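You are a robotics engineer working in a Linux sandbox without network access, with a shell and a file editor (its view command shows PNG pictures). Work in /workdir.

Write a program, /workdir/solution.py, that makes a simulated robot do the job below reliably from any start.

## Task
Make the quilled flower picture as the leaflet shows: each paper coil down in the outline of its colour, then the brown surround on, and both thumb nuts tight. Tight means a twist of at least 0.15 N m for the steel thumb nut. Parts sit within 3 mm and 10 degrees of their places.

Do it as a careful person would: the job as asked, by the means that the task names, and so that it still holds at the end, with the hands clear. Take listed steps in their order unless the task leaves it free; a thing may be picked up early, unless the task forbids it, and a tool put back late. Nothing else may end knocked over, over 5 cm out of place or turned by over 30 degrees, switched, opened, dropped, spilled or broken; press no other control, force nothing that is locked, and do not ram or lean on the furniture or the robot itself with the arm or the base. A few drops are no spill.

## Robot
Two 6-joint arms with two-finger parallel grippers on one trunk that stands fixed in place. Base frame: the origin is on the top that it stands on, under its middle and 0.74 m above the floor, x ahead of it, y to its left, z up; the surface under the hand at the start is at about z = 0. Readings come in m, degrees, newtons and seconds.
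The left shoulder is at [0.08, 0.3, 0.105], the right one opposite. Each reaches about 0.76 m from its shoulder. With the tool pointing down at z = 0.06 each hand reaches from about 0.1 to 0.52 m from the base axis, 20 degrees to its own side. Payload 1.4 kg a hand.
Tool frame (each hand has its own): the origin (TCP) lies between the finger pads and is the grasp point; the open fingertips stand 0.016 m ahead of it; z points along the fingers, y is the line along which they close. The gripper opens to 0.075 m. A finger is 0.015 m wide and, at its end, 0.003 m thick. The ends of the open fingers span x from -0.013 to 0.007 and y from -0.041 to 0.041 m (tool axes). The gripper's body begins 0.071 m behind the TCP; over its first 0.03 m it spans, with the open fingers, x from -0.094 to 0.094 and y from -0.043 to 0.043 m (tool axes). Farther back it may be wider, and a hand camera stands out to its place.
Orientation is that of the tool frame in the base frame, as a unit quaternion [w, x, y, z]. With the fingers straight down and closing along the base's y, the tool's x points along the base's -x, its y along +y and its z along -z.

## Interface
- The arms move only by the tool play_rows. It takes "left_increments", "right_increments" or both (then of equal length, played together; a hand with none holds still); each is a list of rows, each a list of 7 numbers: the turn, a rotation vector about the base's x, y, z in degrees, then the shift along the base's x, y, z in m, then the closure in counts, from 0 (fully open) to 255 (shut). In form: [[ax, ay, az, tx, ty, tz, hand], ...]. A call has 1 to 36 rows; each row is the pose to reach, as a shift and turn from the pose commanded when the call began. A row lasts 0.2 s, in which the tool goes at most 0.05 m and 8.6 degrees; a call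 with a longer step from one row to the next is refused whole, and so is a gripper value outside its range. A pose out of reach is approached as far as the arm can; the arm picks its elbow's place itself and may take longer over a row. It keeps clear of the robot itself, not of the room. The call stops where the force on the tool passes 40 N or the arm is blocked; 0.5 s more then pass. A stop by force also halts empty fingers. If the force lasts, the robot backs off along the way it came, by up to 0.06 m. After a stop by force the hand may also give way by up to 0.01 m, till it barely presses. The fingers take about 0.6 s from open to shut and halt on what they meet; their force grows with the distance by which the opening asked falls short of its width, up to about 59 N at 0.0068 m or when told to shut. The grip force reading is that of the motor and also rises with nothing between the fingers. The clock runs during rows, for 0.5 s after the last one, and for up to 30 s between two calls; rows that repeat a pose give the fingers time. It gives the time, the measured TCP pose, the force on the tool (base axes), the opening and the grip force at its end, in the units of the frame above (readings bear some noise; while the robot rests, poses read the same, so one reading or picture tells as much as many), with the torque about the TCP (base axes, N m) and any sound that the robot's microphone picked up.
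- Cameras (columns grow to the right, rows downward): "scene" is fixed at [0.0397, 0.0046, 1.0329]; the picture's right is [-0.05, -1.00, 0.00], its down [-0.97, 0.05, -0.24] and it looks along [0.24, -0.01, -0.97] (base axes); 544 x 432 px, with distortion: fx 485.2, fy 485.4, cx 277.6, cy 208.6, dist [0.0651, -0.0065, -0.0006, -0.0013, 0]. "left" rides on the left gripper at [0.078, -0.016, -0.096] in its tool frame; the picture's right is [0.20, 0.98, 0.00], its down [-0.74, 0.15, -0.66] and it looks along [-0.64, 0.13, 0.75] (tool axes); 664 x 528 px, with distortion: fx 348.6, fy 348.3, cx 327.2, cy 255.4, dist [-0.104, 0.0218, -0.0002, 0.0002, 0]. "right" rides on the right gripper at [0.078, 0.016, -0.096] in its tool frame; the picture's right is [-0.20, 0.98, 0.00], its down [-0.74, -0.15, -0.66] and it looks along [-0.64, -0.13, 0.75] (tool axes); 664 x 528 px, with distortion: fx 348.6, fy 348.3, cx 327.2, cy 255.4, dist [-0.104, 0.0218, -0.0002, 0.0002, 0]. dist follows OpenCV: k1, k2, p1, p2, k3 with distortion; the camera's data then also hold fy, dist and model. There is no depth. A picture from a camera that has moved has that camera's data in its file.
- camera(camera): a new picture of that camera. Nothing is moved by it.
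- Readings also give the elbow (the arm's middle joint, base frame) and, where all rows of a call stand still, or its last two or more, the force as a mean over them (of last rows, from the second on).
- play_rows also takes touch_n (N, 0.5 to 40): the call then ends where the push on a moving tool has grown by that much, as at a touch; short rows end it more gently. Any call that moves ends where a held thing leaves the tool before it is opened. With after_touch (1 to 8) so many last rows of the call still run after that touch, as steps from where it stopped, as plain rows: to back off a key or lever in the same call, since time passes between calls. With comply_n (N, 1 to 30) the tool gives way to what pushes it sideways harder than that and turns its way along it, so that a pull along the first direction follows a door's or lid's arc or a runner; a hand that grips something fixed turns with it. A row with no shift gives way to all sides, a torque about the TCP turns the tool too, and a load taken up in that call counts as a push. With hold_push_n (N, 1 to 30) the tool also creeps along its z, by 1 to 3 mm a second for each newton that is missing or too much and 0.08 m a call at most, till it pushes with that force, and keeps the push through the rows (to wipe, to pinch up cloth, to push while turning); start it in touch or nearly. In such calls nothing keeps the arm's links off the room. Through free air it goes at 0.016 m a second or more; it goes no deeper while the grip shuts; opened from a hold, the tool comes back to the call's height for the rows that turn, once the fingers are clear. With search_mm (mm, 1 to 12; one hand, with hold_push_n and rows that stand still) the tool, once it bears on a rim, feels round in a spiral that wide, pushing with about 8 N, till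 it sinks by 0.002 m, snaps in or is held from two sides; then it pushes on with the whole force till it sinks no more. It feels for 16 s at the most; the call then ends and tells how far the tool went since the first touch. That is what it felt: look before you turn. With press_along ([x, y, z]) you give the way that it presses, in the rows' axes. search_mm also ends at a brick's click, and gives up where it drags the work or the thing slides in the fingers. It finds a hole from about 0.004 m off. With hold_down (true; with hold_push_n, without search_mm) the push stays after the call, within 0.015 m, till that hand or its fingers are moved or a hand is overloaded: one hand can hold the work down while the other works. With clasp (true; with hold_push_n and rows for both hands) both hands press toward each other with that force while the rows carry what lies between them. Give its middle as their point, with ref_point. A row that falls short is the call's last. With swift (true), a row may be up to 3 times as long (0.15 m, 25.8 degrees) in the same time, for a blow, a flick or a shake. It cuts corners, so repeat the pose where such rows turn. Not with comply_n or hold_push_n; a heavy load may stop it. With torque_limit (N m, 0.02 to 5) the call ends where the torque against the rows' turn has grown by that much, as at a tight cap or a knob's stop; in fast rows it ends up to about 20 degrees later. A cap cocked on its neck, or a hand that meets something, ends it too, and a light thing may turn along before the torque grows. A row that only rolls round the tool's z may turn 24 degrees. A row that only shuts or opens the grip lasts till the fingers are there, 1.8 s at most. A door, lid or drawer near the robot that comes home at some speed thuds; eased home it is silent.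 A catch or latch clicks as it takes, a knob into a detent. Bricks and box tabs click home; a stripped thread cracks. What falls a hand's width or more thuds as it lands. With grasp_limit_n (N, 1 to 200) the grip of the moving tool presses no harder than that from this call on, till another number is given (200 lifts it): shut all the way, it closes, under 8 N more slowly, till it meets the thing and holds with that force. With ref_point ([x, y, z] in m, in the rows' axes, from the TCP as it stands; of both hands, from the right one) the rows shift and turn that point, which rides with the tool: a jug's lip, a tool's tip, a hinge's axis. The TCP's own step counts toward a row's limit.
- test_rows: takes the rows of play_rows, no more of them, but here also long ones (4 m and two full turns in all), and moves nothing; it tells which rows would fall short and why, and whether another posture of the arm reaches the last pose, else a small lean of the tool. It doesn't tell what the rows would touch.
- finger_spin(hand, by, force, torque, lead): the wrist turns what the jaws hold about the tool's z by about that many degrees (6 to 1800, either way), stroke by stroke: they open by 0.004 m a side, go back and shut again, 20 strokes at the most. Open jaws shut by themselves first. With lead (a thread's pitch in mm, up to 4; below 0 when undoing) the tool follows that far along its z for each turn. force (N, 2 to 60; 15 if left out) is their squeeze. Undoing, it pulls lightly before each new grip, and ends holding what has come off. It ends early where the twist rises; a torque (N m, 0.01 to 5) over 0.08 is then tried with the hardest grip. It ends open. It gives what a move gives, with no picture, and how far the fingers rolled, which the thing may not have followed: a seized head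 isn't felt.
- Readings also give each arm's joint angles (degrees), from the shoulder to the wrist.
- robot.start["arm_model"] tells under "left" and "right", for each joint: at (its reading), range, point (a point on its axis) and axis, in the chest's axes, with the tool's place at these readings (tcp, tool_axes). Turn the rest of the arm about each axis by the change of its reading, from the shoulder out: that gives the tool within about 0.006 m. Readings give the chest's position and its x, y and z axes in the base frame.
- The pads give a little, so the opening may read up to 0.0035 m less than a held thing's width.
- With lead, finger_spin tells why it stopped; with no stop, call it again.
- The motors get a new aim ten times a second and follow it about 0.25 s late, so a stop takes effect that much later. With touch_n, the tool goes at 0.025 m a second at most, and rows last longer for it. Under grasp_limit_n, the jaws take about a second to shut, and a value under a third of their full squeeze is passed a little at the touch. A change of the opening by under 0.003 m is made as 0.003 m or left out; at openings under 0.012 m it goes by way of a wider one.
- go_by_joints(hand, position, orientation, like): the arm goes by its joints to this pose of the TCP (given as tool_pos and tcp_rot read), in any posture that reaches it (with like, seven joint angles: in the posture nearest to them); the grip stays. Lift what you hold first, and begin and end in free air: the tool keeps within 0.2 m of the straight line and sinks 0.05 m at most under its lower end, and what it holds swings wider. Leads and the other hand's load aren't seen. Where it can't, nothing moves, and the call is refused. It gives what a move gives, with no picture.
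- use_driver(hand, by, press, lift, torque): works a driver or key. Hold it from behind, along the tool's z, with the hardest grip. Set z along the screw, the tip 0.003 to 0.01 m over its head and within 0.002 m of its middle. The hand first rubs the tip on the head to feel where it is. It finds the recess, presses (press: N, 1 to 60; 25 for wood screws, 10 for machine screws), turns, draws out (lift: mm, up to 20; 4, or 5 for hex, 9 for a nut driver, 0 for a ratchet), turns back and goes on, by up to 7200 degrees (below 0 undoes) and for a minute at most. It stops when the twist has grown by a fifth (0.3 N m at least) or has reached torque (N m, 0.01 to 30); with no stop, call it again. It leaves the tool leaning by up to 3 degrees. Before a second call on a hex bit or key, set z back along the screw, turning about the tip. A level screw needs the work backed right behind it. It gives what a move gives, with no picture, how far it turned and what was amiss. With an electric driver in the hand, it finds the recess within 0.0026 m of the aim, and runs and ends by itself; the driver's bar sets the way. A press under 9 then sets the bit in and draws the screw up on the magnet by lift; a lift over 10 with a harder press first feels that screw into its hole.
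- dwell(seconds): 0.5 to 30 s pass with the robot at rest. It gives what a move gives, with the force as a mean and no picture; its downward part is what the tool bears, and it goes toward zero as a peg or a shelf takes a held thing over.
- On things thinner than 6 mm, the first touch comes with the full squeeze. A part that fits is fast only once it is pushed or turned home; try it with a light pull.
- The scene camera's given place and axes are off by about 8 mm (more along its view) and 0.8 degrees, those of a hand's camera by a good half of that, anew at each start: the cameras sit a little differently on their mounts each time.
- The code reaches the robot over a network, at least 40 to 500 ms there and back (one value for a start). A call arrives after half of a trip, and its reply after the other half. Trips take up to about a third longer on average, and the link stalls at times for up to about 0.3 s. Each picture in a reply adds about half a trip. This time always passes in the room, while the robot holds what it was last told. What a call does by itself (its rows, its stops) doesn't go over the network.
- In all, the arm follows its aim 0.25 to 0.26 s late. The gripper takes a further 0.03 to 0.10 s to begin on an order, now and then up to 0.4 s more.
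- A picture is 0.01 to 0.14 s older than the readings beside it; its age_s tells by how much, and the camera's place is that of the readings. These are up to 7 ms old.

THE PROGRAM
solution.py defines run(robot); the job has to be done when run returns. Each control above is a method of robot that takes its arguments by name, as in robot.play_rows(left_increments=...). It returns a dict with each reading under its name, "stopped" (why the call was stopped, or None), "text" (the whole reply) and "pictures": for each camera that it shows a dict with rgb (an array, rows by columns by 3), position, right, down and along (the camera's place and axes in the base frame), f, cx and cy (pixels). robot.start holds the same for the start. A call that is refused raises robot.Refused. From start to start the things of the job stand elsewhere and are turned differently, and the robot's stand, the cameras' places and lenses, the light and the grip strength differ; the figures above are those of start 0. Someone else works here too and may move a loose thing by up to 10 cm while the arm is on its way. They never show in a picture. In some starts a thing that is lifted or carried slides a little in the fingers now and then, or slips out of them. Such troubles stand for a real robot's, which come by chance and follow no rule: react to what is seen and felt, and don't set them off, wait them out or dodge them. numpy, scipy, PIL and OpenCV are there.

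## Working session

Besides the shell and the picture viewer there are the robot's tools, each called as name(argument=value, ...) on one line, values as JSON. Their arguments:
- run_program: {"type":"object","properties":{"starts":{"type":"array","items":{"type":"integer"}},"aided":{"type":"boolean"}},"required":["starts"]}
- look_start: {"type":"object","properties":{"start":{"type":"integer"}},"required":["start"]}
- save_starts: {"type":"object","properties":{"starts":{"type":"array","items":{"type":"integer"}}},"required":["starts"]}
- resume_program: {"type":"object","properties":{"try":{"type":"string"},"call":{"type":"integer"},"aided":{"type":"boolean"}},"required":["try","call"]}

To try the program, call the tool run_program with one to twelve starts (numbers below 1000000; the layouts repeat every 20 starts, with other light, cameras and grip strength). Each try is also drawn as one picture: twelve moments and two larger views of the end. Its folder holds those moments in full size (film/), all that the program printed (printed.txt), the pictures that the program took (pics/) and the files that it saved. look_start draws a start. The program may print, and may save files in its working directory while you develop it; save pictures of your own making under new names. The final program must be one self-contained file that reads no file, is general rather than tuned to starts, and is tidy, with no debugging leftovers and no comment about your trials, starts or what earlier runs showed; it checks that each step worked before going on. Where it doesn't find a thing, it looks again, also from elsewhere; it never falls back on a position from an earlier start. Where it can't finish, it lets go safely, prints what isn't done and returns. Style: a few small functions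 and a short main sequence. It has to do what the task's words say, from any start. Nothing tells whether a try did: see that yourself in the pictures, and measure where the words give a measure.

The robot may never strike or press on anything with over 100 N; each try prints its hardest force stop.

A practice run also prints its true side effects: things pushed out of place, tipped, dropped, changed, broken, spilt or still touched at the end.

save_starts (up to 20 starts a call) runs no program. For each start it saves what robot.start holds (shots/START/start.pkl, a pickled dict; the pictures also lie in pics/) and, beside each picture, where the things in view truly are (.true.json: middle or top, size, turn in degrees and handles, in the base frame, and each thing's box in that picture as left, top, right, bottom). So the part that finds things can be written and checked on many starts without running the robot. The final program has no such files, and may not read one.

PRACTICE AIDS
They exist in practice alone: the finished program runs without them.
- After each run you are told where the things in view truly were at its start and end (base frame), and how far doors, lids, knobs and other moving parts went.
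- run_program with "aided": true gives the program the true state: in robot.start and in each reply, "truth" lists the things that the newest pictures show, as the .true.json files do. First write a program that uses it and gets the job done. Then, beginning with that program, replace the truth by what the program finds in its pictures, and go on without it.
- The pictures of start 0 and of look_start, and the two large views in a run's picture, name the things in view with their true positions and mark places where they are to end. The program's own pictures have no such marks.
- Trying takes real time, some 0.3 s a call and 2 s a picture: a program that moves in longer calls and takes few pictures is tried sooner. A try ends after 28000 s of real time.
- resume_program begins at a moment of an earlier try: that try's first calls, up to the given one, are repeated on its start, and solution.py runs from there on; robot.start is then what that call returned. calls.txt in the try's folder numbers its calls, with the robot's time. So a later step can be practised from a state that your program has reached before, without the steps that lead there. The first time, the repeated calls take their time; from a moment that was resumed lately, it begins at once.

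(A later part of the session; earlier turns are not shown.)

View /workdir/v/a.png

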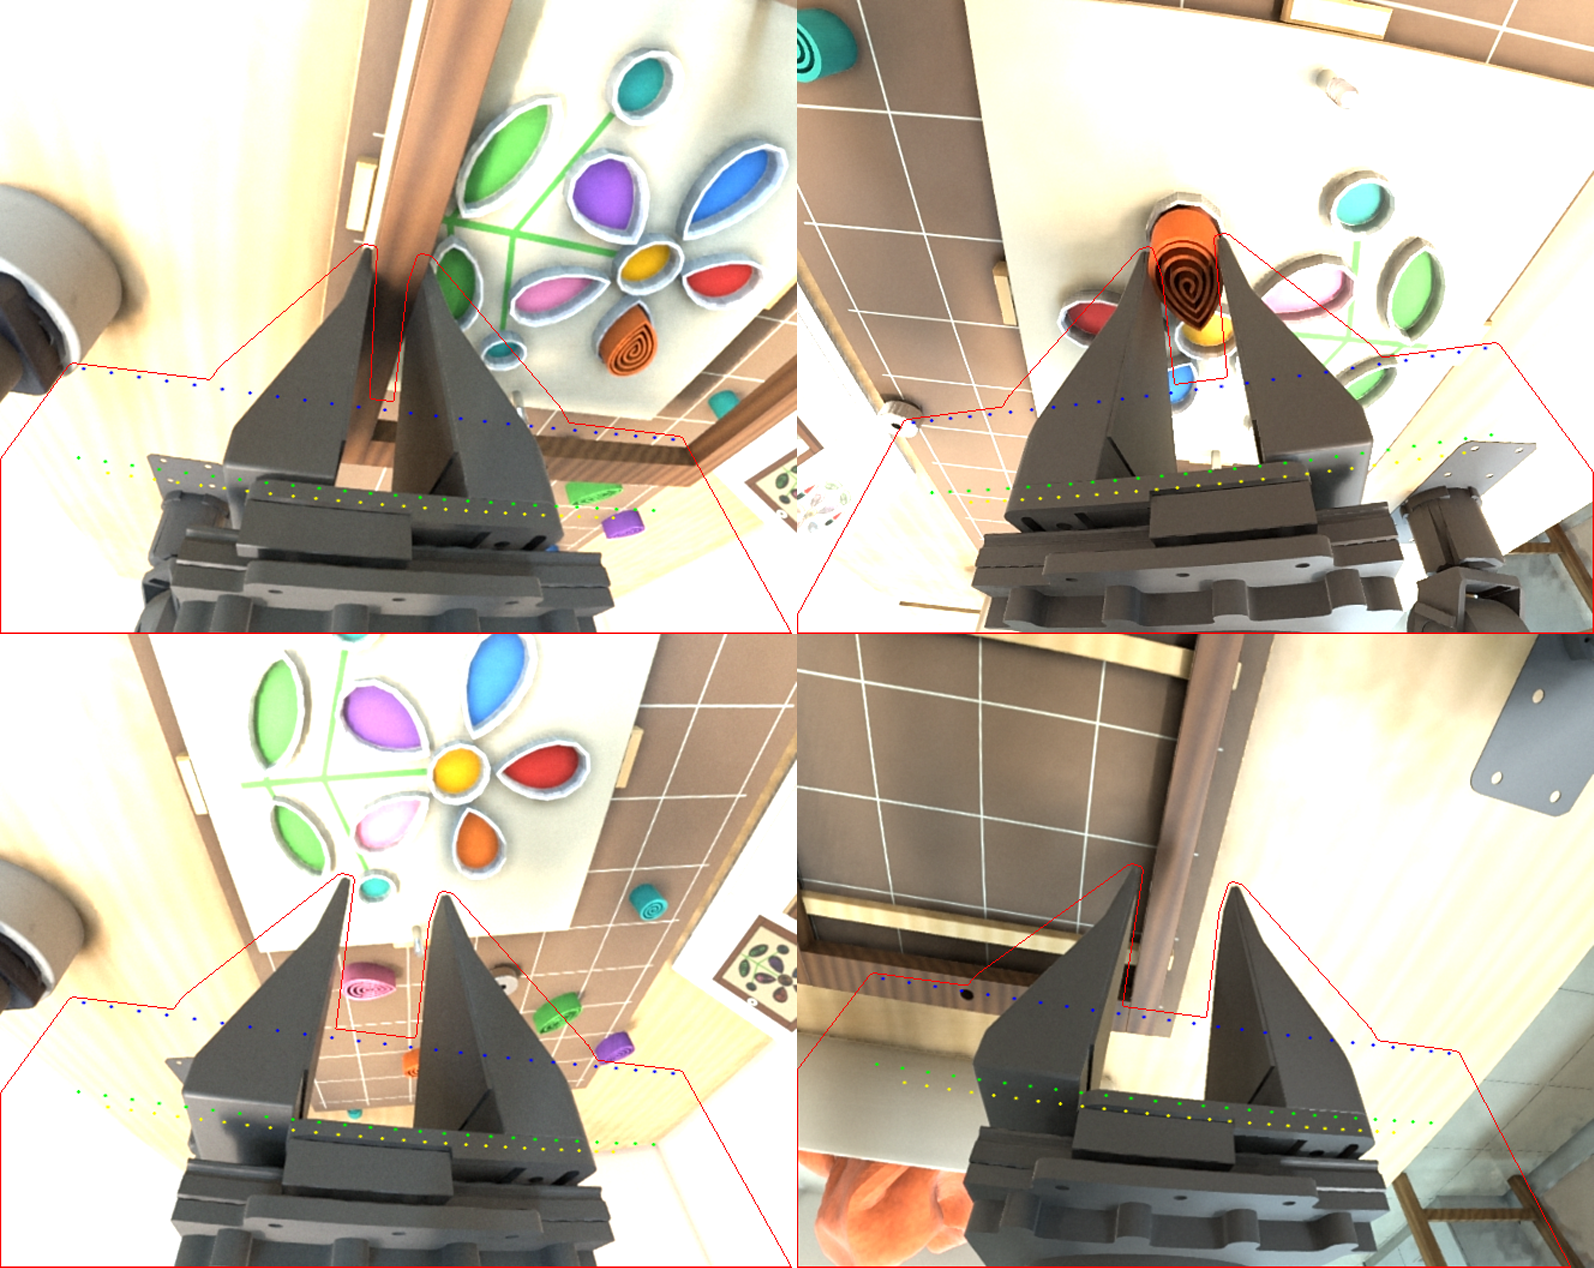

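```bash
cd /workdir && ls && wc -l src/*.py && cat src/a_geometry.py src/b_vision.py
```

```text
__pycache__
base.py
build.sh
dbg.py
dev.py
ds.py
ed.py
exp1.py
good.pkl
kin.py
mont.py
old_explore.py
pics
poses.pkl
quill.py
replay.py
runs
shots
show.py
solution.py
src
start0
t1.py
t10.py
t11.py
t12.py
t13.py
t14.py
t15.py
t16.py
t17.py
t18.py
t19.py
t2.py
t20.py
t21.py
t22.py
t23.py
t24.py
t25.py
t26.py
t27.py
t28.py
t3.py
t4.py
t5.py
t6.py
t7.py
t8.py
t9.py
tr.py
v
vis.py
  213 src/a_geometry.py
  188 src/b_vision.py
  263 src/c_arm.py
  125 src/d_things.py
  224 src/e_bench.py
  147 src/f_plan.py
  233 src/g_acts.py
 1393 total
"""Makes the quilled flower picture: ten coils, the surround, two thumb nuts.

Lengths are in mm and angles in degrees. Poses are 4x4 matrices, often stacks of them. The world
frame lies on the table under the middle of the picture panel, with x away from the robot and z up.
The arms read their own place poorly, so every hand picture is matched to the board's grid and the
flower's outlines, and a Kalman filter learns from that where each hand truly is.
"""
from collections import namedtuple

import cv2
import numpy as np
from numpy.linalg import inv, norm
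from scipy.spatial.transform import Rotation

X, Y, Z = AXES = np.eye(3)


# ---------------------------------------------------------------- poses

def pose(place=(0, 0, 0), turn=(0, 0, 0)):
    """Poses from places and rotation vectors."""
    place, turn = np.broadcast_arrays(np.asarray(place, float), np.asarray(turn, float))
    T = np.zeros(place.shape[:-1] + (4, 4))
    T[..., :3, :3] = Rotation.from_rotvec(np.radians(turn.reshape(-1, 3))).as_matrix().reshape(place.shape + (3,))
    T[..., :3, 3] = place
    T[..., 3, 3] = 1
    return T


def about(axis, angle):
    return pose(turn=np.multiply.outer(angle, axis))


def frame(place, x, y, z):
    T = pose(place)
    T[:3, :3] = Rotation.from_matrix(np.column_stack([x, y, z])).as_matrix()
    return T


def nudge(T, twist):
    """T shifted by twist[:3] and turned about its own origin by twist[3:], both in world axes."""
    twist = np.asarray(twist, float)
    moved = pose(turn=twist[..., 3:]) @ T
    moved[..., :3, 3] = T[..., :3, 3] + twist[..., :3]
    return moved


def gap(T, U):
    """The twist that takes T to U."""
    R = U[..., :3, :3] @ np.swapaxes(T[..., :3, :3], -1, -2)
    turn = Rotation.from_matrix(R.reshape(-1, 3, 3)).as_rotvec(degrees=True)
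    return np.concatenate([U[..., :3, 3] - T[..., :3, 3], turn.reshape(R.shape[:-1])], -1)


def carried(T, points):
    return points @ np.swapaxes(T[..., :3, :3], -1, -2) + T[..., None, :3, 3]


def unit(v):
    return v / (norm(v, axis=-1, keepdims=True) + 1e-12)


def slant(T, direction=Z):
    """The angle between the z axis of T and a direction."""
    return np.degrees(np.arccos(np.clip(T[..., :3, 2] @ direction, -1, 1)))


def lattice(*axes):
    return np.stack(np.meshgrid(*axes, indexing="ij"), -1).reshape(-1, len(axes)).astype(float)


def rectangle(x0, x1, y0, y1):
    return np.array([(x0, y0), (x1, y0), (x1, y1), (x0, y1)], float)


def at_height(points, z):
    return np.column_stack([points, np.full(len(points), float(z))])


def closed(polygon):
    return np.vstack([polygon, polygon[:1]])


# ---------------------------------------------------------------- the things of the job

STEP, BRIGHT_LINE, DARK_LINE = (-1, 0, 1), (-.5, 1, -.5), (.5, -1, .5)


def edge(curve, kind, spacing, side=None, flank=0.1):
    """Marks along a curve: a point, one a little ahead, one to the (brighter) side, and the kind."""
    curve = np.asarray(curve, float)
    run = np.r_[0, np.cumsum(norm(np.diff(curve, axis=0), axis=1))]
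    count = max(1, round(run[-1] / spacing))
    stops = (np.arange(count) + .5) * run[-1] / count
    here, ahead = (np.column_stack([np.interp(stops + d, run, c) for c in curve.T]) for d in (0, .2))
    across = unit(np.cross(Z, ahead - here)) if side is None else np.asarray(side)
    return np.stack([here, ahead, here + flank * across, np.tile(kind, (count, 1))], 1)


class Shape:
    """A prism along z whose outline may be pointed at its -x and +x ends."""

    def __init__(self, length, width, height, points=(.5, .5), turns=0, phase=0):
        self.length, self.width, self.height, self.points = length, width, height, points
        self.turns, self.phase = turns, phase
        self.round = length == width
        self.belly = length / 2 * (points[0] - points[1]) / sum(points)
        self.twists = np.arange(0, 360, 30 if self.round else 180 if points[0] == points[1] else 360)
        ring = self.outline(np.arange(24) * np.pi / 12)
        self.corners = np.vstack([at_height(ring, -height / 2), at_height(ring, height / 2)])

    def outline(self, t, inset=0.0):
        a, b = self.points
        bulge = ((1 + np.cos(t)) * (a + b) / (2 * a)) ** a * ((1 - np.cos(t)) * (a + b) / (2 * b)) ** b
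        return np.column_stack([(self.length / 2 - inset) * np.cos(t),
                                (self.width / 2 - inset) * np.sign(np.sin(t)) * bulge])

    def rim(self, offset):
        """The 14-sided wall that stands round a coil on the panel."""
        corners = self.outline(np.arange(14) * np.pi / 7)
        normals = unit(np.roll(corners, -1, 0) - corners)[:, ::-1] * (1, -1)
        mitres = unit(normals + np.roll(normals, 1, 0))
        return corners + offset * mitres / (mitres * normals).sum(1, keepdims=True)

    def face(self, side):
        """Marks on the upper (1) or lower (-1) face: a coil's spiral, or a nut's rim and hole."""
        z, lap = side * self.height / 2, np.linspace(0, 2 * np.pi, 100)
        if not self.turns:
            return np.vstack([edge(at_height(self.outline(lap), z), STEP, 2),
                              edge(at_height(self.outline(-lap, self.width / 2 - 3), z), STEP, .6)])
        t = np.linspace(.6, self.turns - .4, 400)
        spiral = self.outline(self.phase + 2 * np.pi * t, .7) * (.06 + .94 * t / self.turns)[:, None]
        return np.vstack([edge(at_height(curve, z), BRIGHT_LINE, 1.5, flank=.9)
                          for curve in (spiral, self.outline(lap, .7))])


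CENTRE = Shape(24, 24, 17, turns=4)
PETAL = Shape(40, 24, 17, (.835, .477), turns=4, phase=np.pi)
LEAF = Shape(46, 18, 17, (.58, .58), turns=3)
BUD = Shape(18, 18, 17, turns=3)
NUT = Shape(24.4, 24.4, 14)
SHAPES = dict(yellow=CENTRE, orange=PETAL, red=PETAL, blue=PETAL, purple=PETAL, pink=PETAL,
              green=LEAF, teal=BUD, steel=NUT)

BOARD_TOP, PANEL_TOP, RIM_TOP, SURROUND_TOP, STUD_TOP = 16, 28, 35, 40, 52
BOARD, PANEL = rectangle(-120, 210, -400, 400), rectangle(-105, 105, -115, 115)
WINDOW = rectangle(-89, 89, -90, 90)
STUDS = np.array([(0, 102.5), (0, -102.5)])
Slot = namedtuple("Slot", "colour pose")


def slot(colour, x, y, yaw, out=0.0):
    return Slot(colour, pose((x, y, PANEL_TOP + SHAPES[colour].height / 2), yaw * Z) @ pose(out * X))


FLOWER = [slot("yellow", 20, 0, 90),
          slot("orange", 20, 0, -72, 41.5), slot("red", 20, 0, 0, 41.5), slot("blue", 20, 0, 72, 41.5),
          slot("purple", 20, 0, 144, 41.5), slot("pink", 20, 0, -144, 41.5),
          slot("green", -61.5, -31.06, -70), slot("green", -61.5, 31.06, 70),
          slot("teal", -24.3, -66.1, 90), slot("teal", -24.3, 66.1, 90)]
STEMS = [((5, 0), (-85.5, 0)), ((-45, 0), (-28, 55)), ((-45, 0), (-28, -55))]


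def rim_of(place, offset, z):
    return at_height(carried(place.pose, at_height(SHAPES[place.colour].rim(offset), 0))[:, :2], z)


def landmarks():
    """Marks of the board's grid, the panel's edges, the stems and the rims."""
    grid = [((x, -385), (x, 385)) for x in range(-105, 196, 50)]
    grid += [((-105, y), (195, y)) for y in range(-375, 376, 50)]
    marks = [edge(at_height(np.array(line) - (.35, .4), BOARD_TOP), BRIGHT_LINE, 6.25, flank=.8) for line in grid]
    marks += [edge(at_height(np.array(line), PANEL_TOP), DARK_LINE, 4, flank=2) for line in STEMS]
    marks += [edge(closed(rim_of(place, 3, RIM_TOP)), STEP, 3.5) for place in FLOWER]
    return np.vstack(marks + [edge(closed(at_height(PANEL, PANEL_TOP)), STEP, 5)])


LANDMARKS = landmarks()


# ---------------------------------------------------------------- the hand

TIP = 15.7
FINGER = ((0, 2.9), (6, 3.8), (12, 4.8), (20, 6.3), (30, 9), (40, 18), (55, 31), (72, 35))


def finger(side, opening):
    """Points on a finger in the tool frame; FINGER gives its thickness by the height over its tip."""
    return np.array([(x, side * (opening / 2 + y), TIP - h) for h, thick in FINGER
                     for x in np.linspace(-6 - .77 * min(h, 60), 6.1, 3 + h // 12) for y in (0, thick)])


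def finger_marks(opening):
    """The finger edges that the hand's camera sees against the background."""
    marks, h = [], np.linspace(1, 30, 8)
    for s in (1, -1):
        y = s * opening / 2
        outer = np.column_stack([6.1 + 0 * h, y + s * (2.84 + .139 * h + .0015 * h * h), TIP - h])
        marks += [edge(outer, STEP, 2, s * Y), edge([(-6.8, y, TIP - 1), (-29.1, y, TIP - 30)], STEP, 2.5, -s * Y),
                  edge([(4.5, y, TIP), (-4.5, y, TIP)], STEP, 1.8, -s * Y),
                  edge([(6.1, y + s * .8, TIP), (6.1, y + s * 2, TIP)], STEP, .4, Z)]
    return np.vstack(marks)


PALM = lattice(np.linspace(-94, 14, 5), np.linspace(-62, 62, 6), (-50, -95))
WRIST = lattice((-80, -44, -8), (-36, 0, 36), (-140, -200))
LENS = lattice((45, 76, 106), (-30, 0, 30), (-88, -126))


def hand(opening):
    return np.vstack([finger(1, opening), finger(-1, opening), PALM, WRIST, LENS])


# ---------------------------------------------------------------- pictures

HUES = dict(red=(340, 369, .6), pink=(8, 45, .16), purple=(41, 100, .35), blue=(110, 162, .3), teal=(162, 205, .35),
            green=(205, 260, .35), yellow=(260, 303, .68), orange=(300, 340, .66))
BOARD_CHROMA, SURROUND_REDNESS = np.array([.2, -.16]), .27


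def sample(image, pixels):
    flat = np.ascontiguousarray(pixels, np.float32).reshape(-1, pixels.shape[-2], 2)
    found = cv2.remap(image, flat, None, cv2.INTER_LINEAR, borderMode=cv2.BORDER_REPLICATE)
    return found.reshape(pixels.shape[:-1] + image.shape[2:])


def disc(diameter):
    return cv2.getStructuringElement(cv2.MORPH_ELLIPSE, (int(diameter) | 1,) * 2)


class View:
    """A picture, its camera's pose, and a mask of what the hand hides in it."""

    def __init__(self, picture, tint=(0, 0)):
        self.rgb = np.asarray(picture["rgb"], np.float32)
        self.log = np.log(self.rgb + 20)
        self.grey = np.log(self.rgb.mean(2) + 10)
        self.pose = frame(1000 * np.array(picture["position"]), picture["right"], picture["down"], picture["along"])
        self.focal = np.array([picture["f"], picture.get("fy", picture["f"])])
        self.middle = np.array([picture["cx"], picture["cy"]])
        self.distortion = np.array(picture.get("dist", np.zeros(5)), float)
        self.hidden = np.zeros(self.grey.shape, np.uint8)
        soft = np.log(cv2.GaussianBlur(self.rgb, (0, 0), .7) + 8)
        self.tint = np.asarray(tint, np.float32)
        self.chroma = soft[..., ::2] - soft[..., 1:2] - self.tint

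    def project(self, points, camera=None):
        local = carried(inv(self.pose if camera is None else camera), points)
        flat = np.clip(local[..., :2] / np.maximum(local[..., 2:], 1), -4, 4)
        k1, k2, p1, p2, k3 = self.distortion
        r2 = np.minimum((flat * flat).sum(-1, keepdims=True), 2.5)
        bent = flat * (1 + r2 * (k1 + r2 * (k2 + r2 * k3)) + 2 * (flat * (p2, p1)).sum(-1, keepdims=True))
        return (bent + r2 * (p2, p1)) * self.focal + self.middle

    def rays(self, pixels):
        flat = cv2.undistortPoints(((np.asarray(pixels, float) - self.middle) / self.focal).reshape(-1, 1, 2),
                                   np.eye(3), self.distortion)
        return at_height(flat[:, 0], 1) @ self.pose[:3, :3].T

    def on_level(self, pixels, z):
        rays = self.rays(pixels)
        return self.pose[:3, 3] + rays * ((z - self.pose[2, 3]) / np.minimum(rays[:, 2], -1e-3))[:, None]

    def scale(self, point):
        """Pixels per mm at a point."""
        return self.focal[0] / max((point - self.pose[:3, 3]) @ self.pose[:3, 2], 40)

    def sees(self, points, border=5):
        pixels = self.project(points)
        inside = ((pixels > border) & (pixels < np.array(self.grey.shape[::-1]) - border)).all(-1)
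        return inside & (sample(self.hidden, pixels) == 0)

    def cover(self, mask, points, margin):
        """Paints the convex hull of the points into a mask."""
        hull = cv2.convexHull(np.round(self.project(points)).astype(np.int32))
        cv2.fillConvexPoly(mask, hull, 1)
        cv2.polylines(mask, [hull], True, 1, max(1, int(2 * margin)))

    def coloured(self, colour, enough=1.0):
        """A mask of a colour; HUES gives its range of hue and its least strength."""
        low, high, least = np.minimum(HUES[colour], (np.inf, np.inf, enough))
        strength, hue = cv2.cartToPolar(*cv2.split(self.chroma), angleInDegrees=True)
        least = np.interp(self.grey, (3.4, 4.5, 5.2), (least + .3, least, least * .8))
        return (((hue - low) % 360 < high - low) & (strength > least) & (self.hidden == 0)).astype(np.uint8)


def blobs(mask, thinnest):
    """The pixels of each patch of a mask, without specks and lines."""
    mask = cv2.morphologyEx(mask, cv2.MORPH_CLOSE, disc(thinnest))
    count, labels = cv2.connectedComponents(cv2.morphologyEx(mask, cv2.MORPH_OPEN, disc(thinnest)))
    return [np.argwhere(labels == i)[:, ::-1] for i in range(1, count)]


# ---------------------------------------------------------------- fitting models to pictures

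def spread(shift, turn):
    return np.diag(np.r_[np.broadcast_to(shift, 3), np.broadcast_to(turn, 3)].astype(float))


def settle(misses, start, doubt, guess=None, rounds=6, soft=2.0):
    """Robust Gauss-Newton on poses near their starts; doubt is a root of the prior covariance.

    Gives the poses, their steps from the start in units of doubt, those steps' covariance and the cost."""
    step = np.zeros(start.shape[:-2] + (6,)) if guess is None else guess
    probes = np.vstack([np.zeros(6), .01 * np.eye(6)])
    for _ in range(rounds):
        miss = misses(nudge(start[..., None, :, :], (step[..., None, :] + probes) @ np.swapaxes(doubt, -1, -2)))
        slope = (miss[..., 1:, :] - miss[..., :1, :]) / .01
        weighted = slope / (1 + (miss[..., :1, :] / soft) ** 2)
        covariance = inv(weighted @ np.swapaxes(slope, -1, -2) + np.eye(6))
        step = step - (covariance @ (weighted @ miss[..., 0, :, None] + step[..., None]))[..., 0]
    best = nudge(start, (doubt @ step[..., None])[..., 0])
    cost = soft ** 2 * np.log1p((misses(best) / soft) ** 2).sum(-1) + (step ** 2).sum(-1)
    return best, step, covariance, cost


def profiles(image, pixels, kinds, reach):
    """How well each mark matches the picture at a row of offsets across it."""
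    normal = unit(pixels[1] - pixels[0])[:, ::-1] * (-1, 1)
    flank = ((pixels[2] - pixels[0]) * normal).sum(1)
    normal *= np.where(flank < 0, -1, 1)[:, None]
    offsets = np.arange(-2 * round(reach), 2 * round(reach) + 1) / 2
    across = offsets + np.multiply.outer([-1, 0, 1], np.abs(flank) + 1)[..., None]
    values = sample(image, pixels[0][:, None] + across[..., None] * normal[:, None])
    match = (values * kinds.T[..., None]).sum(0)
    return normal, offsets, match, match - np.abs(kinds[:, 1:2] * (values[0] - values[2])) / 2


def best_shift(normal, offsets, strength):
    """The picture shift under which most marks find their like."""
    ticks = np.arange(-offsets[-1], offsets[-1] + .1, max(1, offsets[-1] / 14))
    shifts = lattice(ticks, ticks)
    shifts = shifts[norm(shifts, axis=1) <= offsets[-1]]
    table = cv2.GaussianBlur(np.clip(strength, 0, .4), (0, 1), 1 + offsets[-1] / 6)
    columns = np.round(2 * (shifts @ normal.T + offsets[-1])).astype(int)
    return shifts[table[np.arange(len(normal)), columns].sum(1).argmax()]


Fit = namedtuple("Fit", "pose covariance found score")


def track(image, project, marks, start, doubt, reach, window=3):
    """Fits a pose so that project(pose, points) lays the marks onto the picture's edges and lines."""
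    best, step, rows = start, None, np.arange(len(marks))
    for stage, span in enumerate((reach + window, window, 3, 2)):
        pixels = np.stack([project(best, marks[:, i]) for i in range(3)])
        normal, offsets, match, strength = profiles(image, pixels, marks[:, 3], span)
        expected = normal @ best_shift(normal, offsets, strength) if stage == 0 else np.zeros(len(marks))
        near = np.abs(offsets - expected[:, None]) <= min(window, span)
        peak = np.clip(np.where(near, match, -9).argmax(1), 1, len(offsets) - 2)
        before, top, after = (match[rows, peak + i] for i in (-1, 0, 1))
        offset = offsets[peak] + np.clip((after - before) / (4 * (2 * top - before - after) + 1e-6), -.5, .5)
        found = (strength[rows, peak] > .07) & (top >= np.maximum(before, after))
        weight = found / (.3 * np.sqrt(max(1, found.sum() / 80)) * (2.5, 1.5, 1, 1)[stage])
        aim = pixels[0] + offset[:, None] * normal
        best, step, covariance, _ = settle(lambda T: ((project(T, marks[:, 0]) - aim) * normal).sum(-1) * weight,
                                           start, doubt, step, 3, weight.max() * (2.5, 1, .6, .5)[stage] + 1e-6)
    pixels = np.stack([project(best, marks[:, i]) for i in range(3)])
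    found &= np.abs(((pixels[0] - aim) * normal).sum(-1)) < .8
    match = profiles(image, pixels, marks[:, 3], 0)[2]
    return Fit(best, doubt @ covariance @ doubt.T, found, np.tanh(match / .25).mean())


def track_thing(view, marks, start, doubt, reach, image=None, window=2):
    """Fits the pose of a thing by those of its marks that are in sight."""
    seen = view.sees(carried(start, marks[:, 0]))
    if seen.sum() < 25:
        return Fit(start, doubt @ doubt.T, np.zeros(1, bool), 0.0)
    return track(view.grey if image is None else image, lambda T, points: view.project(carried(T, points)),
                 marks[seen], start, doubt, reach * view.scale(start[:3, 3]), window)


def track_face(view, shape, start, doubt, reach):
    side = np.sign(start[:3, 2] @ (view.pose[:3, 3] - start[:3, 3]))
    return track_thing(view, shape.face(side), start, doubt, reach)


def find_flower(view):
    """The camera's pose in the world from the flower's coloured patches, or None."""
    patches = []
    for colour in HUES:
        for blob in blobs(view.coloured(colour, .45), 4 * view.scale(np.zeros(3)) + 1):
            spot = view.on_level(blob.mean(0), RIM_TOP)[0]
            if 60 < len(blob) / view.scale(spot) ** 2 < 1100:
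                patches += [(spot[:2] - place.pose[:2, 3], place.pose[:3, 3] - 5 * Z, blob.mean(0))
                            for place in FLOWER if place.colour == colour]
    if not patches:
        return None
    origins, places, pixels = map(np.array, zip(*patches))
    agree = max(norm(origins[:, None] - origins, axis=2) < 20, key=sum)
    if agree.sum() < 6:
        return None
    start = pose(-np.r_[np.median(origins[agree], 0), 0]) @ view.pose
    noise = view.scale(np.r_[origins[agree][0], PANEL_TOP])

    def misses(T):
        return (view.project(places[agree], T) - pixels[agree]).reshape(T.shape[:-2] + (-1,)) / noise

    return settle(misses, start, spread(25, 4))[0]
```

```bash
cd /workdir && cat src/c_arm.py src/d_things.py
```

```text
# ---------------------------------------------------------------- what stands in the way

class Ground:
    """A height map of the bench."""
    CELL, CORNER = 2, np.array([-600, -950])

    def __init__(self):
        self.map = np.zeros((600, 950), np.float32)

    def add(self, points, top, margin=0):
        cells = np.round((np.asarray(points)[:, :2] - self.CORNER) / self.CELL).astype(np.int32)
        hull = cv2.convexHull(np.ascontiguousarray(cells[:, ::-1]))
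        mask = cv2.fillConvexPoly(np.zeros(self.map.shape, np.uint8), hull, 1)
        if margin:
            cv2.polylines(mask, [hull], True, 1, round(2 * margin / self.CELL))
        np.maximum(self.map, top, out=self.map, where=mask > 0)

    def height(self, points):
        cells = np.round((points[..., :2] - self.CORNER) / self.CELL).astype(int)
        return self.map[cells[..., 0].clip(0, self.map.shape[0] - 1), cells[..., 1].clip(0, self.map.shape[1] - 1)]

    def clearance(self, T, points):
        points = carried(T, points)
        return (points[..., 2] - self.height(points)).min(-1)

    def hides(self, points, eye):
        rays = eye - points
        over = points + np.multiply.outer([1.5, 4, 7, 11, 16, 22, 30], rays / np.maximum(rays[:, 2:], 1))
        return (self.height(over) > over[..., 2]).any(0)

    def hit(self, view, pixel, above):
        """Where a pixel's ray first comes within a height of the ground."""
        ray = view.rays(pixel)[0]
        heights = np.arange(min(300, view.pose[2, 3] - 20), -1, -1.)
        points = view.pose[:3, 3] + np.outer((heights - view.pose[2, 3]) / min(ray[2], -.05), ray)
        return points[np.argmax(heights <= self.height(points) + above)]


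def landmarks_in(view, ground, distance):
    eye = view.pose[:3, 3]
    marks = LANDMARKS[view.sees(LANDMARKS[:, 0]) & (norm(LANDMARKS[:, 0] - eye, axis=1) < distance)]
    return marks[~ground.hides(marks[:, 0], eye)]


# ---------------------------------------------------------------- the arms

UPPER_ARM, FOREARM, ELBOW_BEND = 264, 252.3, 13.76
CHAIN = (((0, 0, 0), 2, 0), ((20, 0, 0), 1, 0), ((0, 0, UPPER_ARM), 1, -ELBOW_BEND), ((0, 0, FOREARM), 1, ELBOW_BEND),
         ((0, 0, 73.7), 0, -90), ((0, 0, 0), 2, 0))
FLANGE = pose((44, 0, 166.7))
LOWEST, HIGHEST = np.array([(-110, -60, 25, -88, 2, -118), (110, 118, 175, 88, 178, 118)])
DOWN = about(Y, 180)
FULL_OPENING, CRUISE = 75, 76


class Setback(Exception):
    """A step did not go as planned; the job goes on from what is seen then."""


def links(root, joints):
    chain = [np.broadcast_to(root, joints.shape[:-1] + (4, 4))]
    for i, (offset, axis, zero) in enumerate(CHAIN):
        chain.append(chain[-1] @ pose(offset, np.multiply.outer(joints[..., i] + zero, AXES[axis])))
    return chain + [chain[-1] @ FLANGE]


def joints_for(tool):
    """The joint angles for tool poses in the arm's own frame, and their least room to a limit."""
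    wrist = tool @ inv(FLANGE)
    swing = np.arctan2(wrist[..., 1, 3], wrist[..., 0, 3])
    M = about(Z, -np.degrees(swing)) @ wrist
    pitch = np.arctan2(M[..., 0, 2], M[..., 2, 2]) % (2 * np.pi)
    out, up = M[..., 0, 3] - 20 - 73.7 * np.sin(pitch), M[..., 2, 3] - 73.7 * np.cos(pitch)
    bend = np.arccos(np.clip((out ** 2 + up ** 2 - UPPER_ARM ** 2 - FOREARM ** 2) / (2 * UPPER_ARM * FOREARM), -1, 1))
    lean = np.arctan2(out, up) - np.arctan2(FOREARM * np.sin(bend), UPPER_ARM + FOREARM * np.cos(bend))
    joints = np.degrees(np.stack([swing, lean, bend, pitch - lean - bend, np.arccos(np.clip(M[..., 1, 2], -1, 1)),
                                  np.arctan2(M[..., 1, 0], M[..., 1, 1])], -1)) + (0, 0, ELBOW_BEND, -ELBOW_BEND, 0, 0)
    return joints, np.minimum(joints - LOWEST, HIGHEST - joints).min(-1)


class Arm:
    """An arm with its camera, and a filter for the gap between its readings and its true pose.

    The filter holds a twist of each link, each joint's sag and backlash, and a passing error of the tool."""
    LINK_DOUBT = [(20, 20, 8, .7, .7, 1.5)] + [np.r_[2, 2, 2, .3 + 2.7 * AXES[axis]] for _, axis, _ in CHAIN]
    PASSING = np.array([.6, .6, .6, .15, .15, .15])

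    def __init__(self, robot, side, base):
        self.robot, self.side, self.base = robot, side, base
        self.outward = 1 if side == "left" else -1
        self.root = base @ pose((60, 300 * self.outward, 105))
        self.state = np.zeros(60)
        self.covariance = np.diag(np.r_[np.ravel(self.LINK_DOUBT), [.57] * 6, [.17] * 6, self.PASSING] ** 2)
        self.joints, self.backlash = None, np.zeros(6)
        self.closure, self.tint, self.parked = 0, np.zeros(2), False
        self.take_readings(robot.start)
        self.given_mount = self.mount = inv(self.read) @ base @ View(robot.start["pictures"][side]).pose
        self.mount_covariance = spread(4.5, .35) ** 2

    def take_readings(self, reply):
        w, x, y, z = reply[self.side + "_tcp_rot"]
        turn = Rotation.from_quat([x, y, z, w]).as_rotvec(degrees=True)
        self.read = self.base @ pose(1000 * np.array(reply[self.side + "_tool_pos"]), turn)
        self.opening = 1000 * reply[self.side + "_grip_width"]
        joints = np.delete(reply[self.side + "_joint angles"], 2)
        if self.side == "left":
            joints = joints * (-1, 1, 1, 1, -1, -1) + (0, 0, 0, 0, 180, 0)
        if self.joints is not None:
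            self.backlash = np.clip(self.backlash + (joints - self.joints) / .2, -1, 1)
            self.forget(.15 + norm(joints - self.joints) / 25)
        self.joints, self.reply = joints, reply

    def forget(self, amount):
        keep = np.r_[np.ones(54), np.full(6, np.exp(-amount))]
        self.state *= keep
        self.covariance *= np.outer(keep, keep)
        self.covariance[54:, 54:] += np.diag((1 - keep[-1] ** 2) * self.PASSING ** 2)

    def effects(self, joints):
        """How each entry of the filter's state twists the tool."""
        *chain, tool = links(self.root, joints)
        twists = np.zeros(joints.shape[:-1] + (7, 6, 6))
        for i, link in enumerate(chain):
            twists[..., i, :3, :3] = twists[..., i, 3:, 3:] = link[..., :3, :3]
            twists[..., i, :3, 3:] = np.radians(np.cross(link[..., :3, :3], (tool - link)[..., :3, 3:], axis=-2))
        jacobian = np.stack([twists[..., i + 1, :, 3 + axis] for i, (_, axis, _) in enumerate(CHAIN)], -1)
        masses = ((1.2, chain[2], chain[3], 2), (1, chain[3], chain[4], 3), (.5, chain[5], chain[5], 4),
                  (.9, chain[6], tool, 6))
        torque = np.stack([sum(-.0098 * kg * np.cross(jacobian[..., 3:, j], ((a + b) / 2 - chain[j + 1])[..., :3, 3])[..., 2]
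                               for kg, a, b, link in masses if link > j) for j in range(6)], -1)
        return np.concatenate([*np.moveaxis(twists, -3, 0), jacobian * torque[..., None, :], jacobian * self.backlash,
                               np.broadcast_to(np.eye(6), jacobian.shape)], -1)

    @property
    def tool(self):
        return nudge(self.read, self.effects(self.joints) @ self.state)

    def solve(self, tool):
        """The readings and joint angles that truly give these tool poses, and the room to the limits."""
        read = tool
        for _ in range(3):
            joints = joints_for(inv(self.root) @ read)[0]
            read = nudge(tool, -self.effects(joints) @ self.state)
        return (read,) + joints_for(inv(self.root) @ read)

    # ---- looking

    def picture(self):
        view = View(self.robot.camera(camera=self.side)["pictures"][self.side], self.tint)
        self.read = self.base @ view.pose @ inv(self.given_mount)
        self.place_camera(view)
        return view

    def place_camera(self, view):
        view.pose, view.hidden[:] = self.mount, 0
        for part in finger(1, self.opening), finger(-1, self.opening), PALM:
            view.cover(view.hidden, part, 3)
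        view.pose = self.tool @ self.mount

    def measure_mount(self, view):
        """Finds where the camera truly sits on the hand, from the fingers' outline."""
        fits = [track(view.log[..., 0], lambda T, points: view.project(points, T), finger_marks(self.opening),
                      self.mount @ pose(depth * Z), np.linalg.cholesky(self.mount_covariance), 40)
                for depth in np.array([-2, -1, 0, 1, 2]) * np.sqrt(self.mount_covariance[2, 2])]
        best = max(fits, key=lambda fit: fit.score)
        if best.found.mean() < .6:
            return False
        self.mount, self.mount_covariance = best.pose, best.covariance + spread(.3, .02) ** 2
        self.place_camera(view)
        return True

    def locate_camera(self, view, ground, start=None):
        """Matches the landmarks in a picture and teaches the filter; tells whether that worked."""
        tool, effects = self.tool, self.effects(self.joints)
        expected = effects @ self.covariance @ effects.T
        fit = Fit(tool if start is None else start, expected, np.zeros(1, bool), 0)
        for reach in np.clip(8 + 5 * np.sqrt(np.trace(expected[:3, :3])), 12, 40), 12, 12:
            view.pose = fit.pose @ self.mount
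            marks = landmarks_in(view, ground, 450)
            if len(marks) < 40 or fit.found.mean() > .7:
                break
            fit = track(view.log[..., 2], lambda T, points: view.project(points, T @ self.mount), marks, fit.pose,
                        np.linalg.cholesky(expected), reach, 5)
        worked = fit.found.sum() > 30 and fit.found.mean() > .45
        if worked:
            gain = self.covariance @ effects.T @ inv(expected)
            self.state += gain @ gap(tool, fit.pose)
            self.covariance -= gain @ (expected - fit.covariance) @ gain.T
        self.fit = fit
        view.pose = self.tool @ self.mount
        return worked

    # ---- moving

    def call(self, control, **arguments):
        try:
            self.take_readings(getattr(self.robot, control)(**arguments))
        except self.robot.Refused as refusal:
            raise Setback(f"{control} was refused: {refusal}") from None
        return self.reply

    def play(self, twists, **options):
        """Plays twists from the present pose as rows."""
        rows = [[*(twist[3:] @ self.base[:3, :3]), *(twist[:3] @ self.base[:3, :3] / 1000), self.closure]
                for twist in np.asarray(twists, float)]
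        reply = self.call("play_rows", **{self.side + "_increments": np.array(rows).tolist()}, **options)
        if not options and (reply["stopped"] or "out of reach" in reply["text"]):
            raise Setback(f"the {self.side} arm stopped: {reply['stopped'] or 'out of reach'}")
        return reply

    def follow(self, path, pace, **options):
        """Goes through tool poses in straight legs of at most pace mm a row."""
        rows, start = [self.read], self.read
        for read, step in zip(self.solve(np.array(path))[0], np.broadcast_to(pace, len(path))):
            twist = gap(rows[-1], read)
            count = int(max(norm(twist[:3]) / step, norm(twist[3:]) / 7.5)) + 1
            rows.extend(nudge(rows[-1], np.outer(np.arange(1, count + 1) / count, twist)))
        rows, self.parked = np.array(rows[1:] + rows[-1:]), False
        for part in np.array_split(rows, (len(rows) + 21) // 22):
            self.play(gap(start, part), **options)
            start = part[-1]

    def glide(self, tool, pace=8, **options):
        self.follow([tool], pace, **options)

    def lifted(self, tools):
        """The poses raised to cruising height, leaning outward as far as the reach demands."""
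        tools = nudge(tools, np.outer(np.maximum(0, CRUISE - (tools @ pose(TIP * Z))[:, 2, 3]), np.r_[Z, 0, 0, 0]))
        axes = unit(np.cross((tools - self.root)[:, :3, 3], Z))
        options = nudge(tools, np.multiply.outer(np.arange(0, 31, 3), np.hstack([0 * axes, axes])))
        return options[np.minimum(self.solve(options)[2], 2).argmax(0), np.arange(len(tools))]

    def route(self, stations):
        """Tool poses along straight lines between joint angles."""
        joints = np.vstack([np.linspace(a, b, int(np.abs(b - a).sum() / 14) + 2)[1:]
                            for a, b in zip(stations, stations[1:])])
        return self.lifted(nudge(links(self.root, joints)[-1], self.effects(joints) @ self.state))

    def travel(self, tool, ground, opening=None):
        """Rises, crosses at cruising height, drawn in if something is in the way, and comes down."""
        if opening is not None:
            self.set_opening(opening)
        ends = self.lifted(np.array([self.tool, tool]))
        first, last = self.solve(ends)[1]
        tucked = [np.array([end[0], 0, 95, 78, 90, end[5]]) for end in (first, last)]
        routes = [self.route([first, *via, last]) for via in ([], tucked[:1], tucked[1:], tucked)]
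        points = hand(max(self.opening, opening or 0))
        route = max(routes, key=lambda tools: min(ground.clearance(tools, points).min(), 0))
        self.follow([ends[0], *route, tool], [12] + [35] * len(route) + [12])

    def set_opening(self, opening):
        """Sets the opening for the next move."""
        self.closure = 255 * (1 - min(opening / FULL_OPENING, 1))

    def open_to(self, opening):
        self.set_opening(opening)
        self.play(np.zeros((2, 6)))

    def grip(self, force):
        self.closure = 255
        self.play(np.zeros((3, 6)), grasp_limit_n=force)


# ---------------------------------------------------------------- finding coils and nuts

class Thing:
    """A coil or nut; rough while only the scene camera has seen it."""

    def __init__(self, colour, T):
        self.colour, self.shape, self.pose, self.rough = colour, SHAPES[colour], T, True

    @property
    def corners(self):
        return carried(self.pose, self.shape.corners)

    @property
    def upright(self):
        return slant(self.pose) < 50


FLIP = about(X, 180)
COMPASS = np.column_stack([f(np.arange(20) * np.pi / 10) for f in (np.cos, np.sin)])


def resting(shape, T, level):
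    """The poses lowered until the shape stands on a level."""
    lowest = carried(T, shape.corners)[..., 2].min(-1)
    return pose(np.multiply.outer(level - lowest, Z)) @ T


def fit_outline(view, shape, blob, unknown, ground):
    """Distinct resting poses whose silhouettes fit a blob, each with its misfit and doubt, the best first."""
    extent = (blob @ COMPASS.T).max(0) + .3
    may_go_on = sample(cv2.dilate(unknown, disc(7)), blob[(blob @ COMPASS.T).argmax(0)]) > 0
    middle = (blob.min(0) + blob.max(0)) / 2
    spot = ground.hit(view, middle, shape.height / 2)
    noise = .4 + .25 * view.scale(spot)

    def misses(T):
        over = (view.project(carried(T, shape.corners)) @ COMPASS.T).max(-2) - extent
        return over * np.where(over > 0, np.where(may_go_on, .15, .6), 1) / noise

    yaws = about(Z, np.arange(0, 360, 30))
    turns = np.vstack([yaws[:1 if shape.round else 12], yaws @ about(X, 90) @ about(Z, 2 * shape.belly)])
    levels = np.unique(ground.height(spot + at_height(lattice((-14, 0, 14), (-14, 0, 14)), 0)))
    starts = np.vstack([resting(shape, pose(view.on_level(middle, level + 10)[0]) @ turns, level) for level in levels])
    options = []
    for penalty, sink, lean in ((0, .3, .7), (30, 4, 20))[:len(levels)]:
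        poses, _, _, costs = settle(misses, starts, spread((8, 8, sink), (lean, lean, 20)), rounds=7, soft=3)
        sunk = ground.clearance(poses, .6 * shape.corners) - .2 * shape.height
        costs += penalty + np.minimum((sunk / (2 + sink)) ** 2, 30)
        for _ in range(3):
            best = poses[costs.argmin()]
            options.append((costs.min(), best, spread((1, 1, sink), (lean / 2, lean / 2, 3))))
            costs[norm(carried(poses, shape.corners)[:, :, None] - carried(best, shape.corners), axis=3)
                  .min(2).max(1) < 2.5] = np.inf
    return sorted((option for option in options if option[0] < np.inf), key=lambda option: option[0])


def fit_spiral(view, shape, T, doubt, reach):
    """Fits a coil's face both ways up, as given and flipped; the way its spiral runs tells which is right."""
    starts = T @ about(Z, shape.twists[::2 if shape.round else 1])
    return [max((track_face(view, shape, start @ flip, doubt, reach) for start in starts), key=lambda fit: fit.score)
            for flip in (np.eye(4), FLIP)]


def fit_coil(view, shape, blob, unknown, ground, top=Z):
    """A blob's best pose and its misfit; where the spiral doesn't tell, the upper face is the one nearer to top."""
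    options, judged = fit_outline(view, shape, blob, unknown, ground), []
    for cost, T, doubt in options:
        T = T if T[:3, 2] @ top > 0 else T @ FLIP
        if view.scale(T[:3, 3]) > 1 and cost < options[0][0] + 100:
            facing = np.clip((abs(T[:3, 2] @ unit(view.pose[:3, 3] - T[:3, 3])) - .2) / .3, 0, 1)
            given, flipped = fit_spiral(view, shape, T, doubt, 2.5)
            fit = flipped if flipped.score > max(given.score + .1, .3) else given
            cost -= 250 * facing * (fit.score - .3)
            T = fit.pose if fit.score > .3 else T
            DEBUG.append((round(given.score, 2), round(flipped.score, 2)))
        judged.append((cost, T))
    return min(judged, key=lambda option: option[0])


DEBUG = []
def nut_faces(view, ground, centre, radius):
    """Places near a centre where a grey disc with a black hole lies, the clearest first."""
    xs, ys = (np.arange(-r - 12, r + 12, 1.5) + c for c, r in zip(centre[:2], np.broadcast_to(radius, 2)))
    points = at_height(lattice(xs, ys), centre[2]).reshape(len(xs), len(ys), 3)
    pixels = view.project(points)
    grey, tinge = sample(view.grey, pixels), norm(sample(view.chroma, pixels), axis=-1)
    ring = np.round(5.2 * COMPASS[::2]).astype(int)
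    greys, tinges = (np.array([np.roll(image, step, (0, 1)) for step in ring]) for image in (grey, tinge))
    score = (np.minimum(np.sort(greys, 0)[1] - cv2.blur(grey, (2, 2)), .7) - 2 * greys.std(0)
             - 2 * np.maximum(tinges.mean(0) - .15, 0) - 2 * np.maximum(np.median(grey) - .35 - greys.mean(0), 0))
    score = cv2.GaussianBlur(score, (0, 0), .6) - .02 * grey + .1
    peaks = (score == cv2.dilate(score, disc(15))) & (score > .25) & view.sees(points)
    return [ground.hit(view, pixels[i, j], NUT.height) - NUT.height / 2 * Z
            for i, j in sorted(np.argwhere(peaks), key=lambda peak: -score[tuple(peak)])]


def fit_nut(view, spot):
    fit = track_face(view, NUT, pose(spot), spread((3, 3, .5), 1), 3)
    return fit.pose if fit.score > .3 else None


def track_surround(view, start, doubt, reach):
    """Fits the surround's silhouette, which is redder than all that lies round it."""
    eye, marks = (inv(start) @ view.pose)[:2, 3], []
    for polygon in PANEL, WINDOW[::-1]:
        for a, b in zip(polygon, np.roll(polygon, -1, 0)):
            wall_shows = np.linalg.det([b - a, eye - a]) < 0
            marks.append(edge(at_height([a, b], -6 if wall_shows else 6), STEP, 3, flank=.5))
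    redness = view.rgb[..., 0] + 8 - np.exp(SURROUND_REDNESS + view.tint[0]) * (view.rgb[..., 1] + 8)
    return track_thing(view, np.vstack(marks), start, doubt, reach, cv2.GaussianBlur(redness, (0, 0), 1) / 50, 3)


def find_surround(view):
    """The surround's pose from a picture of the whole bench, or None."""
    cells = at_height(lattice(np.arange(-320, 320, 4), np.arange(-560, 560, 4)), 30).reshape(160, -1, 3)
    redness = sample(view.chroma, view.project(cells))[..., 0] - SURROUND_REDNESS
    redness = np.where(redness < .25, redness.clip(-.06, .06), -.06).astype(np.float32)
    yaws, matches = np.arange(-90, 90, 3), []
    for turn in about(Z, yaws):
        local = np.abs(at_height(lattice(*[np.arange(-172, 173, 4)] * 2), 0) @ turn[:3, :2]).reshape(87, 87, 2)
        wood, band = ((local < PANEL[2] + wide).all(2) & (local > WINDOW[2] - wide).any(2) for wide in (0, 12))
        matches.append(cv2.filter2D(redness, -1, wood / wood.sum() - (band & ~wood) / (band & ~wood).sum()))
    k, i, j = np.unravel_index(np.argmax(matches), np.shape(matches))
    fit = track_surround(view, pose(cells[i, j], yaws[k] * Z), spread((4, 4, 1), (.3, .3, 2)), 5)
    return fit.pose if matches[k][i, j] > .03 and fit.found.mean() > .3 else None
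```

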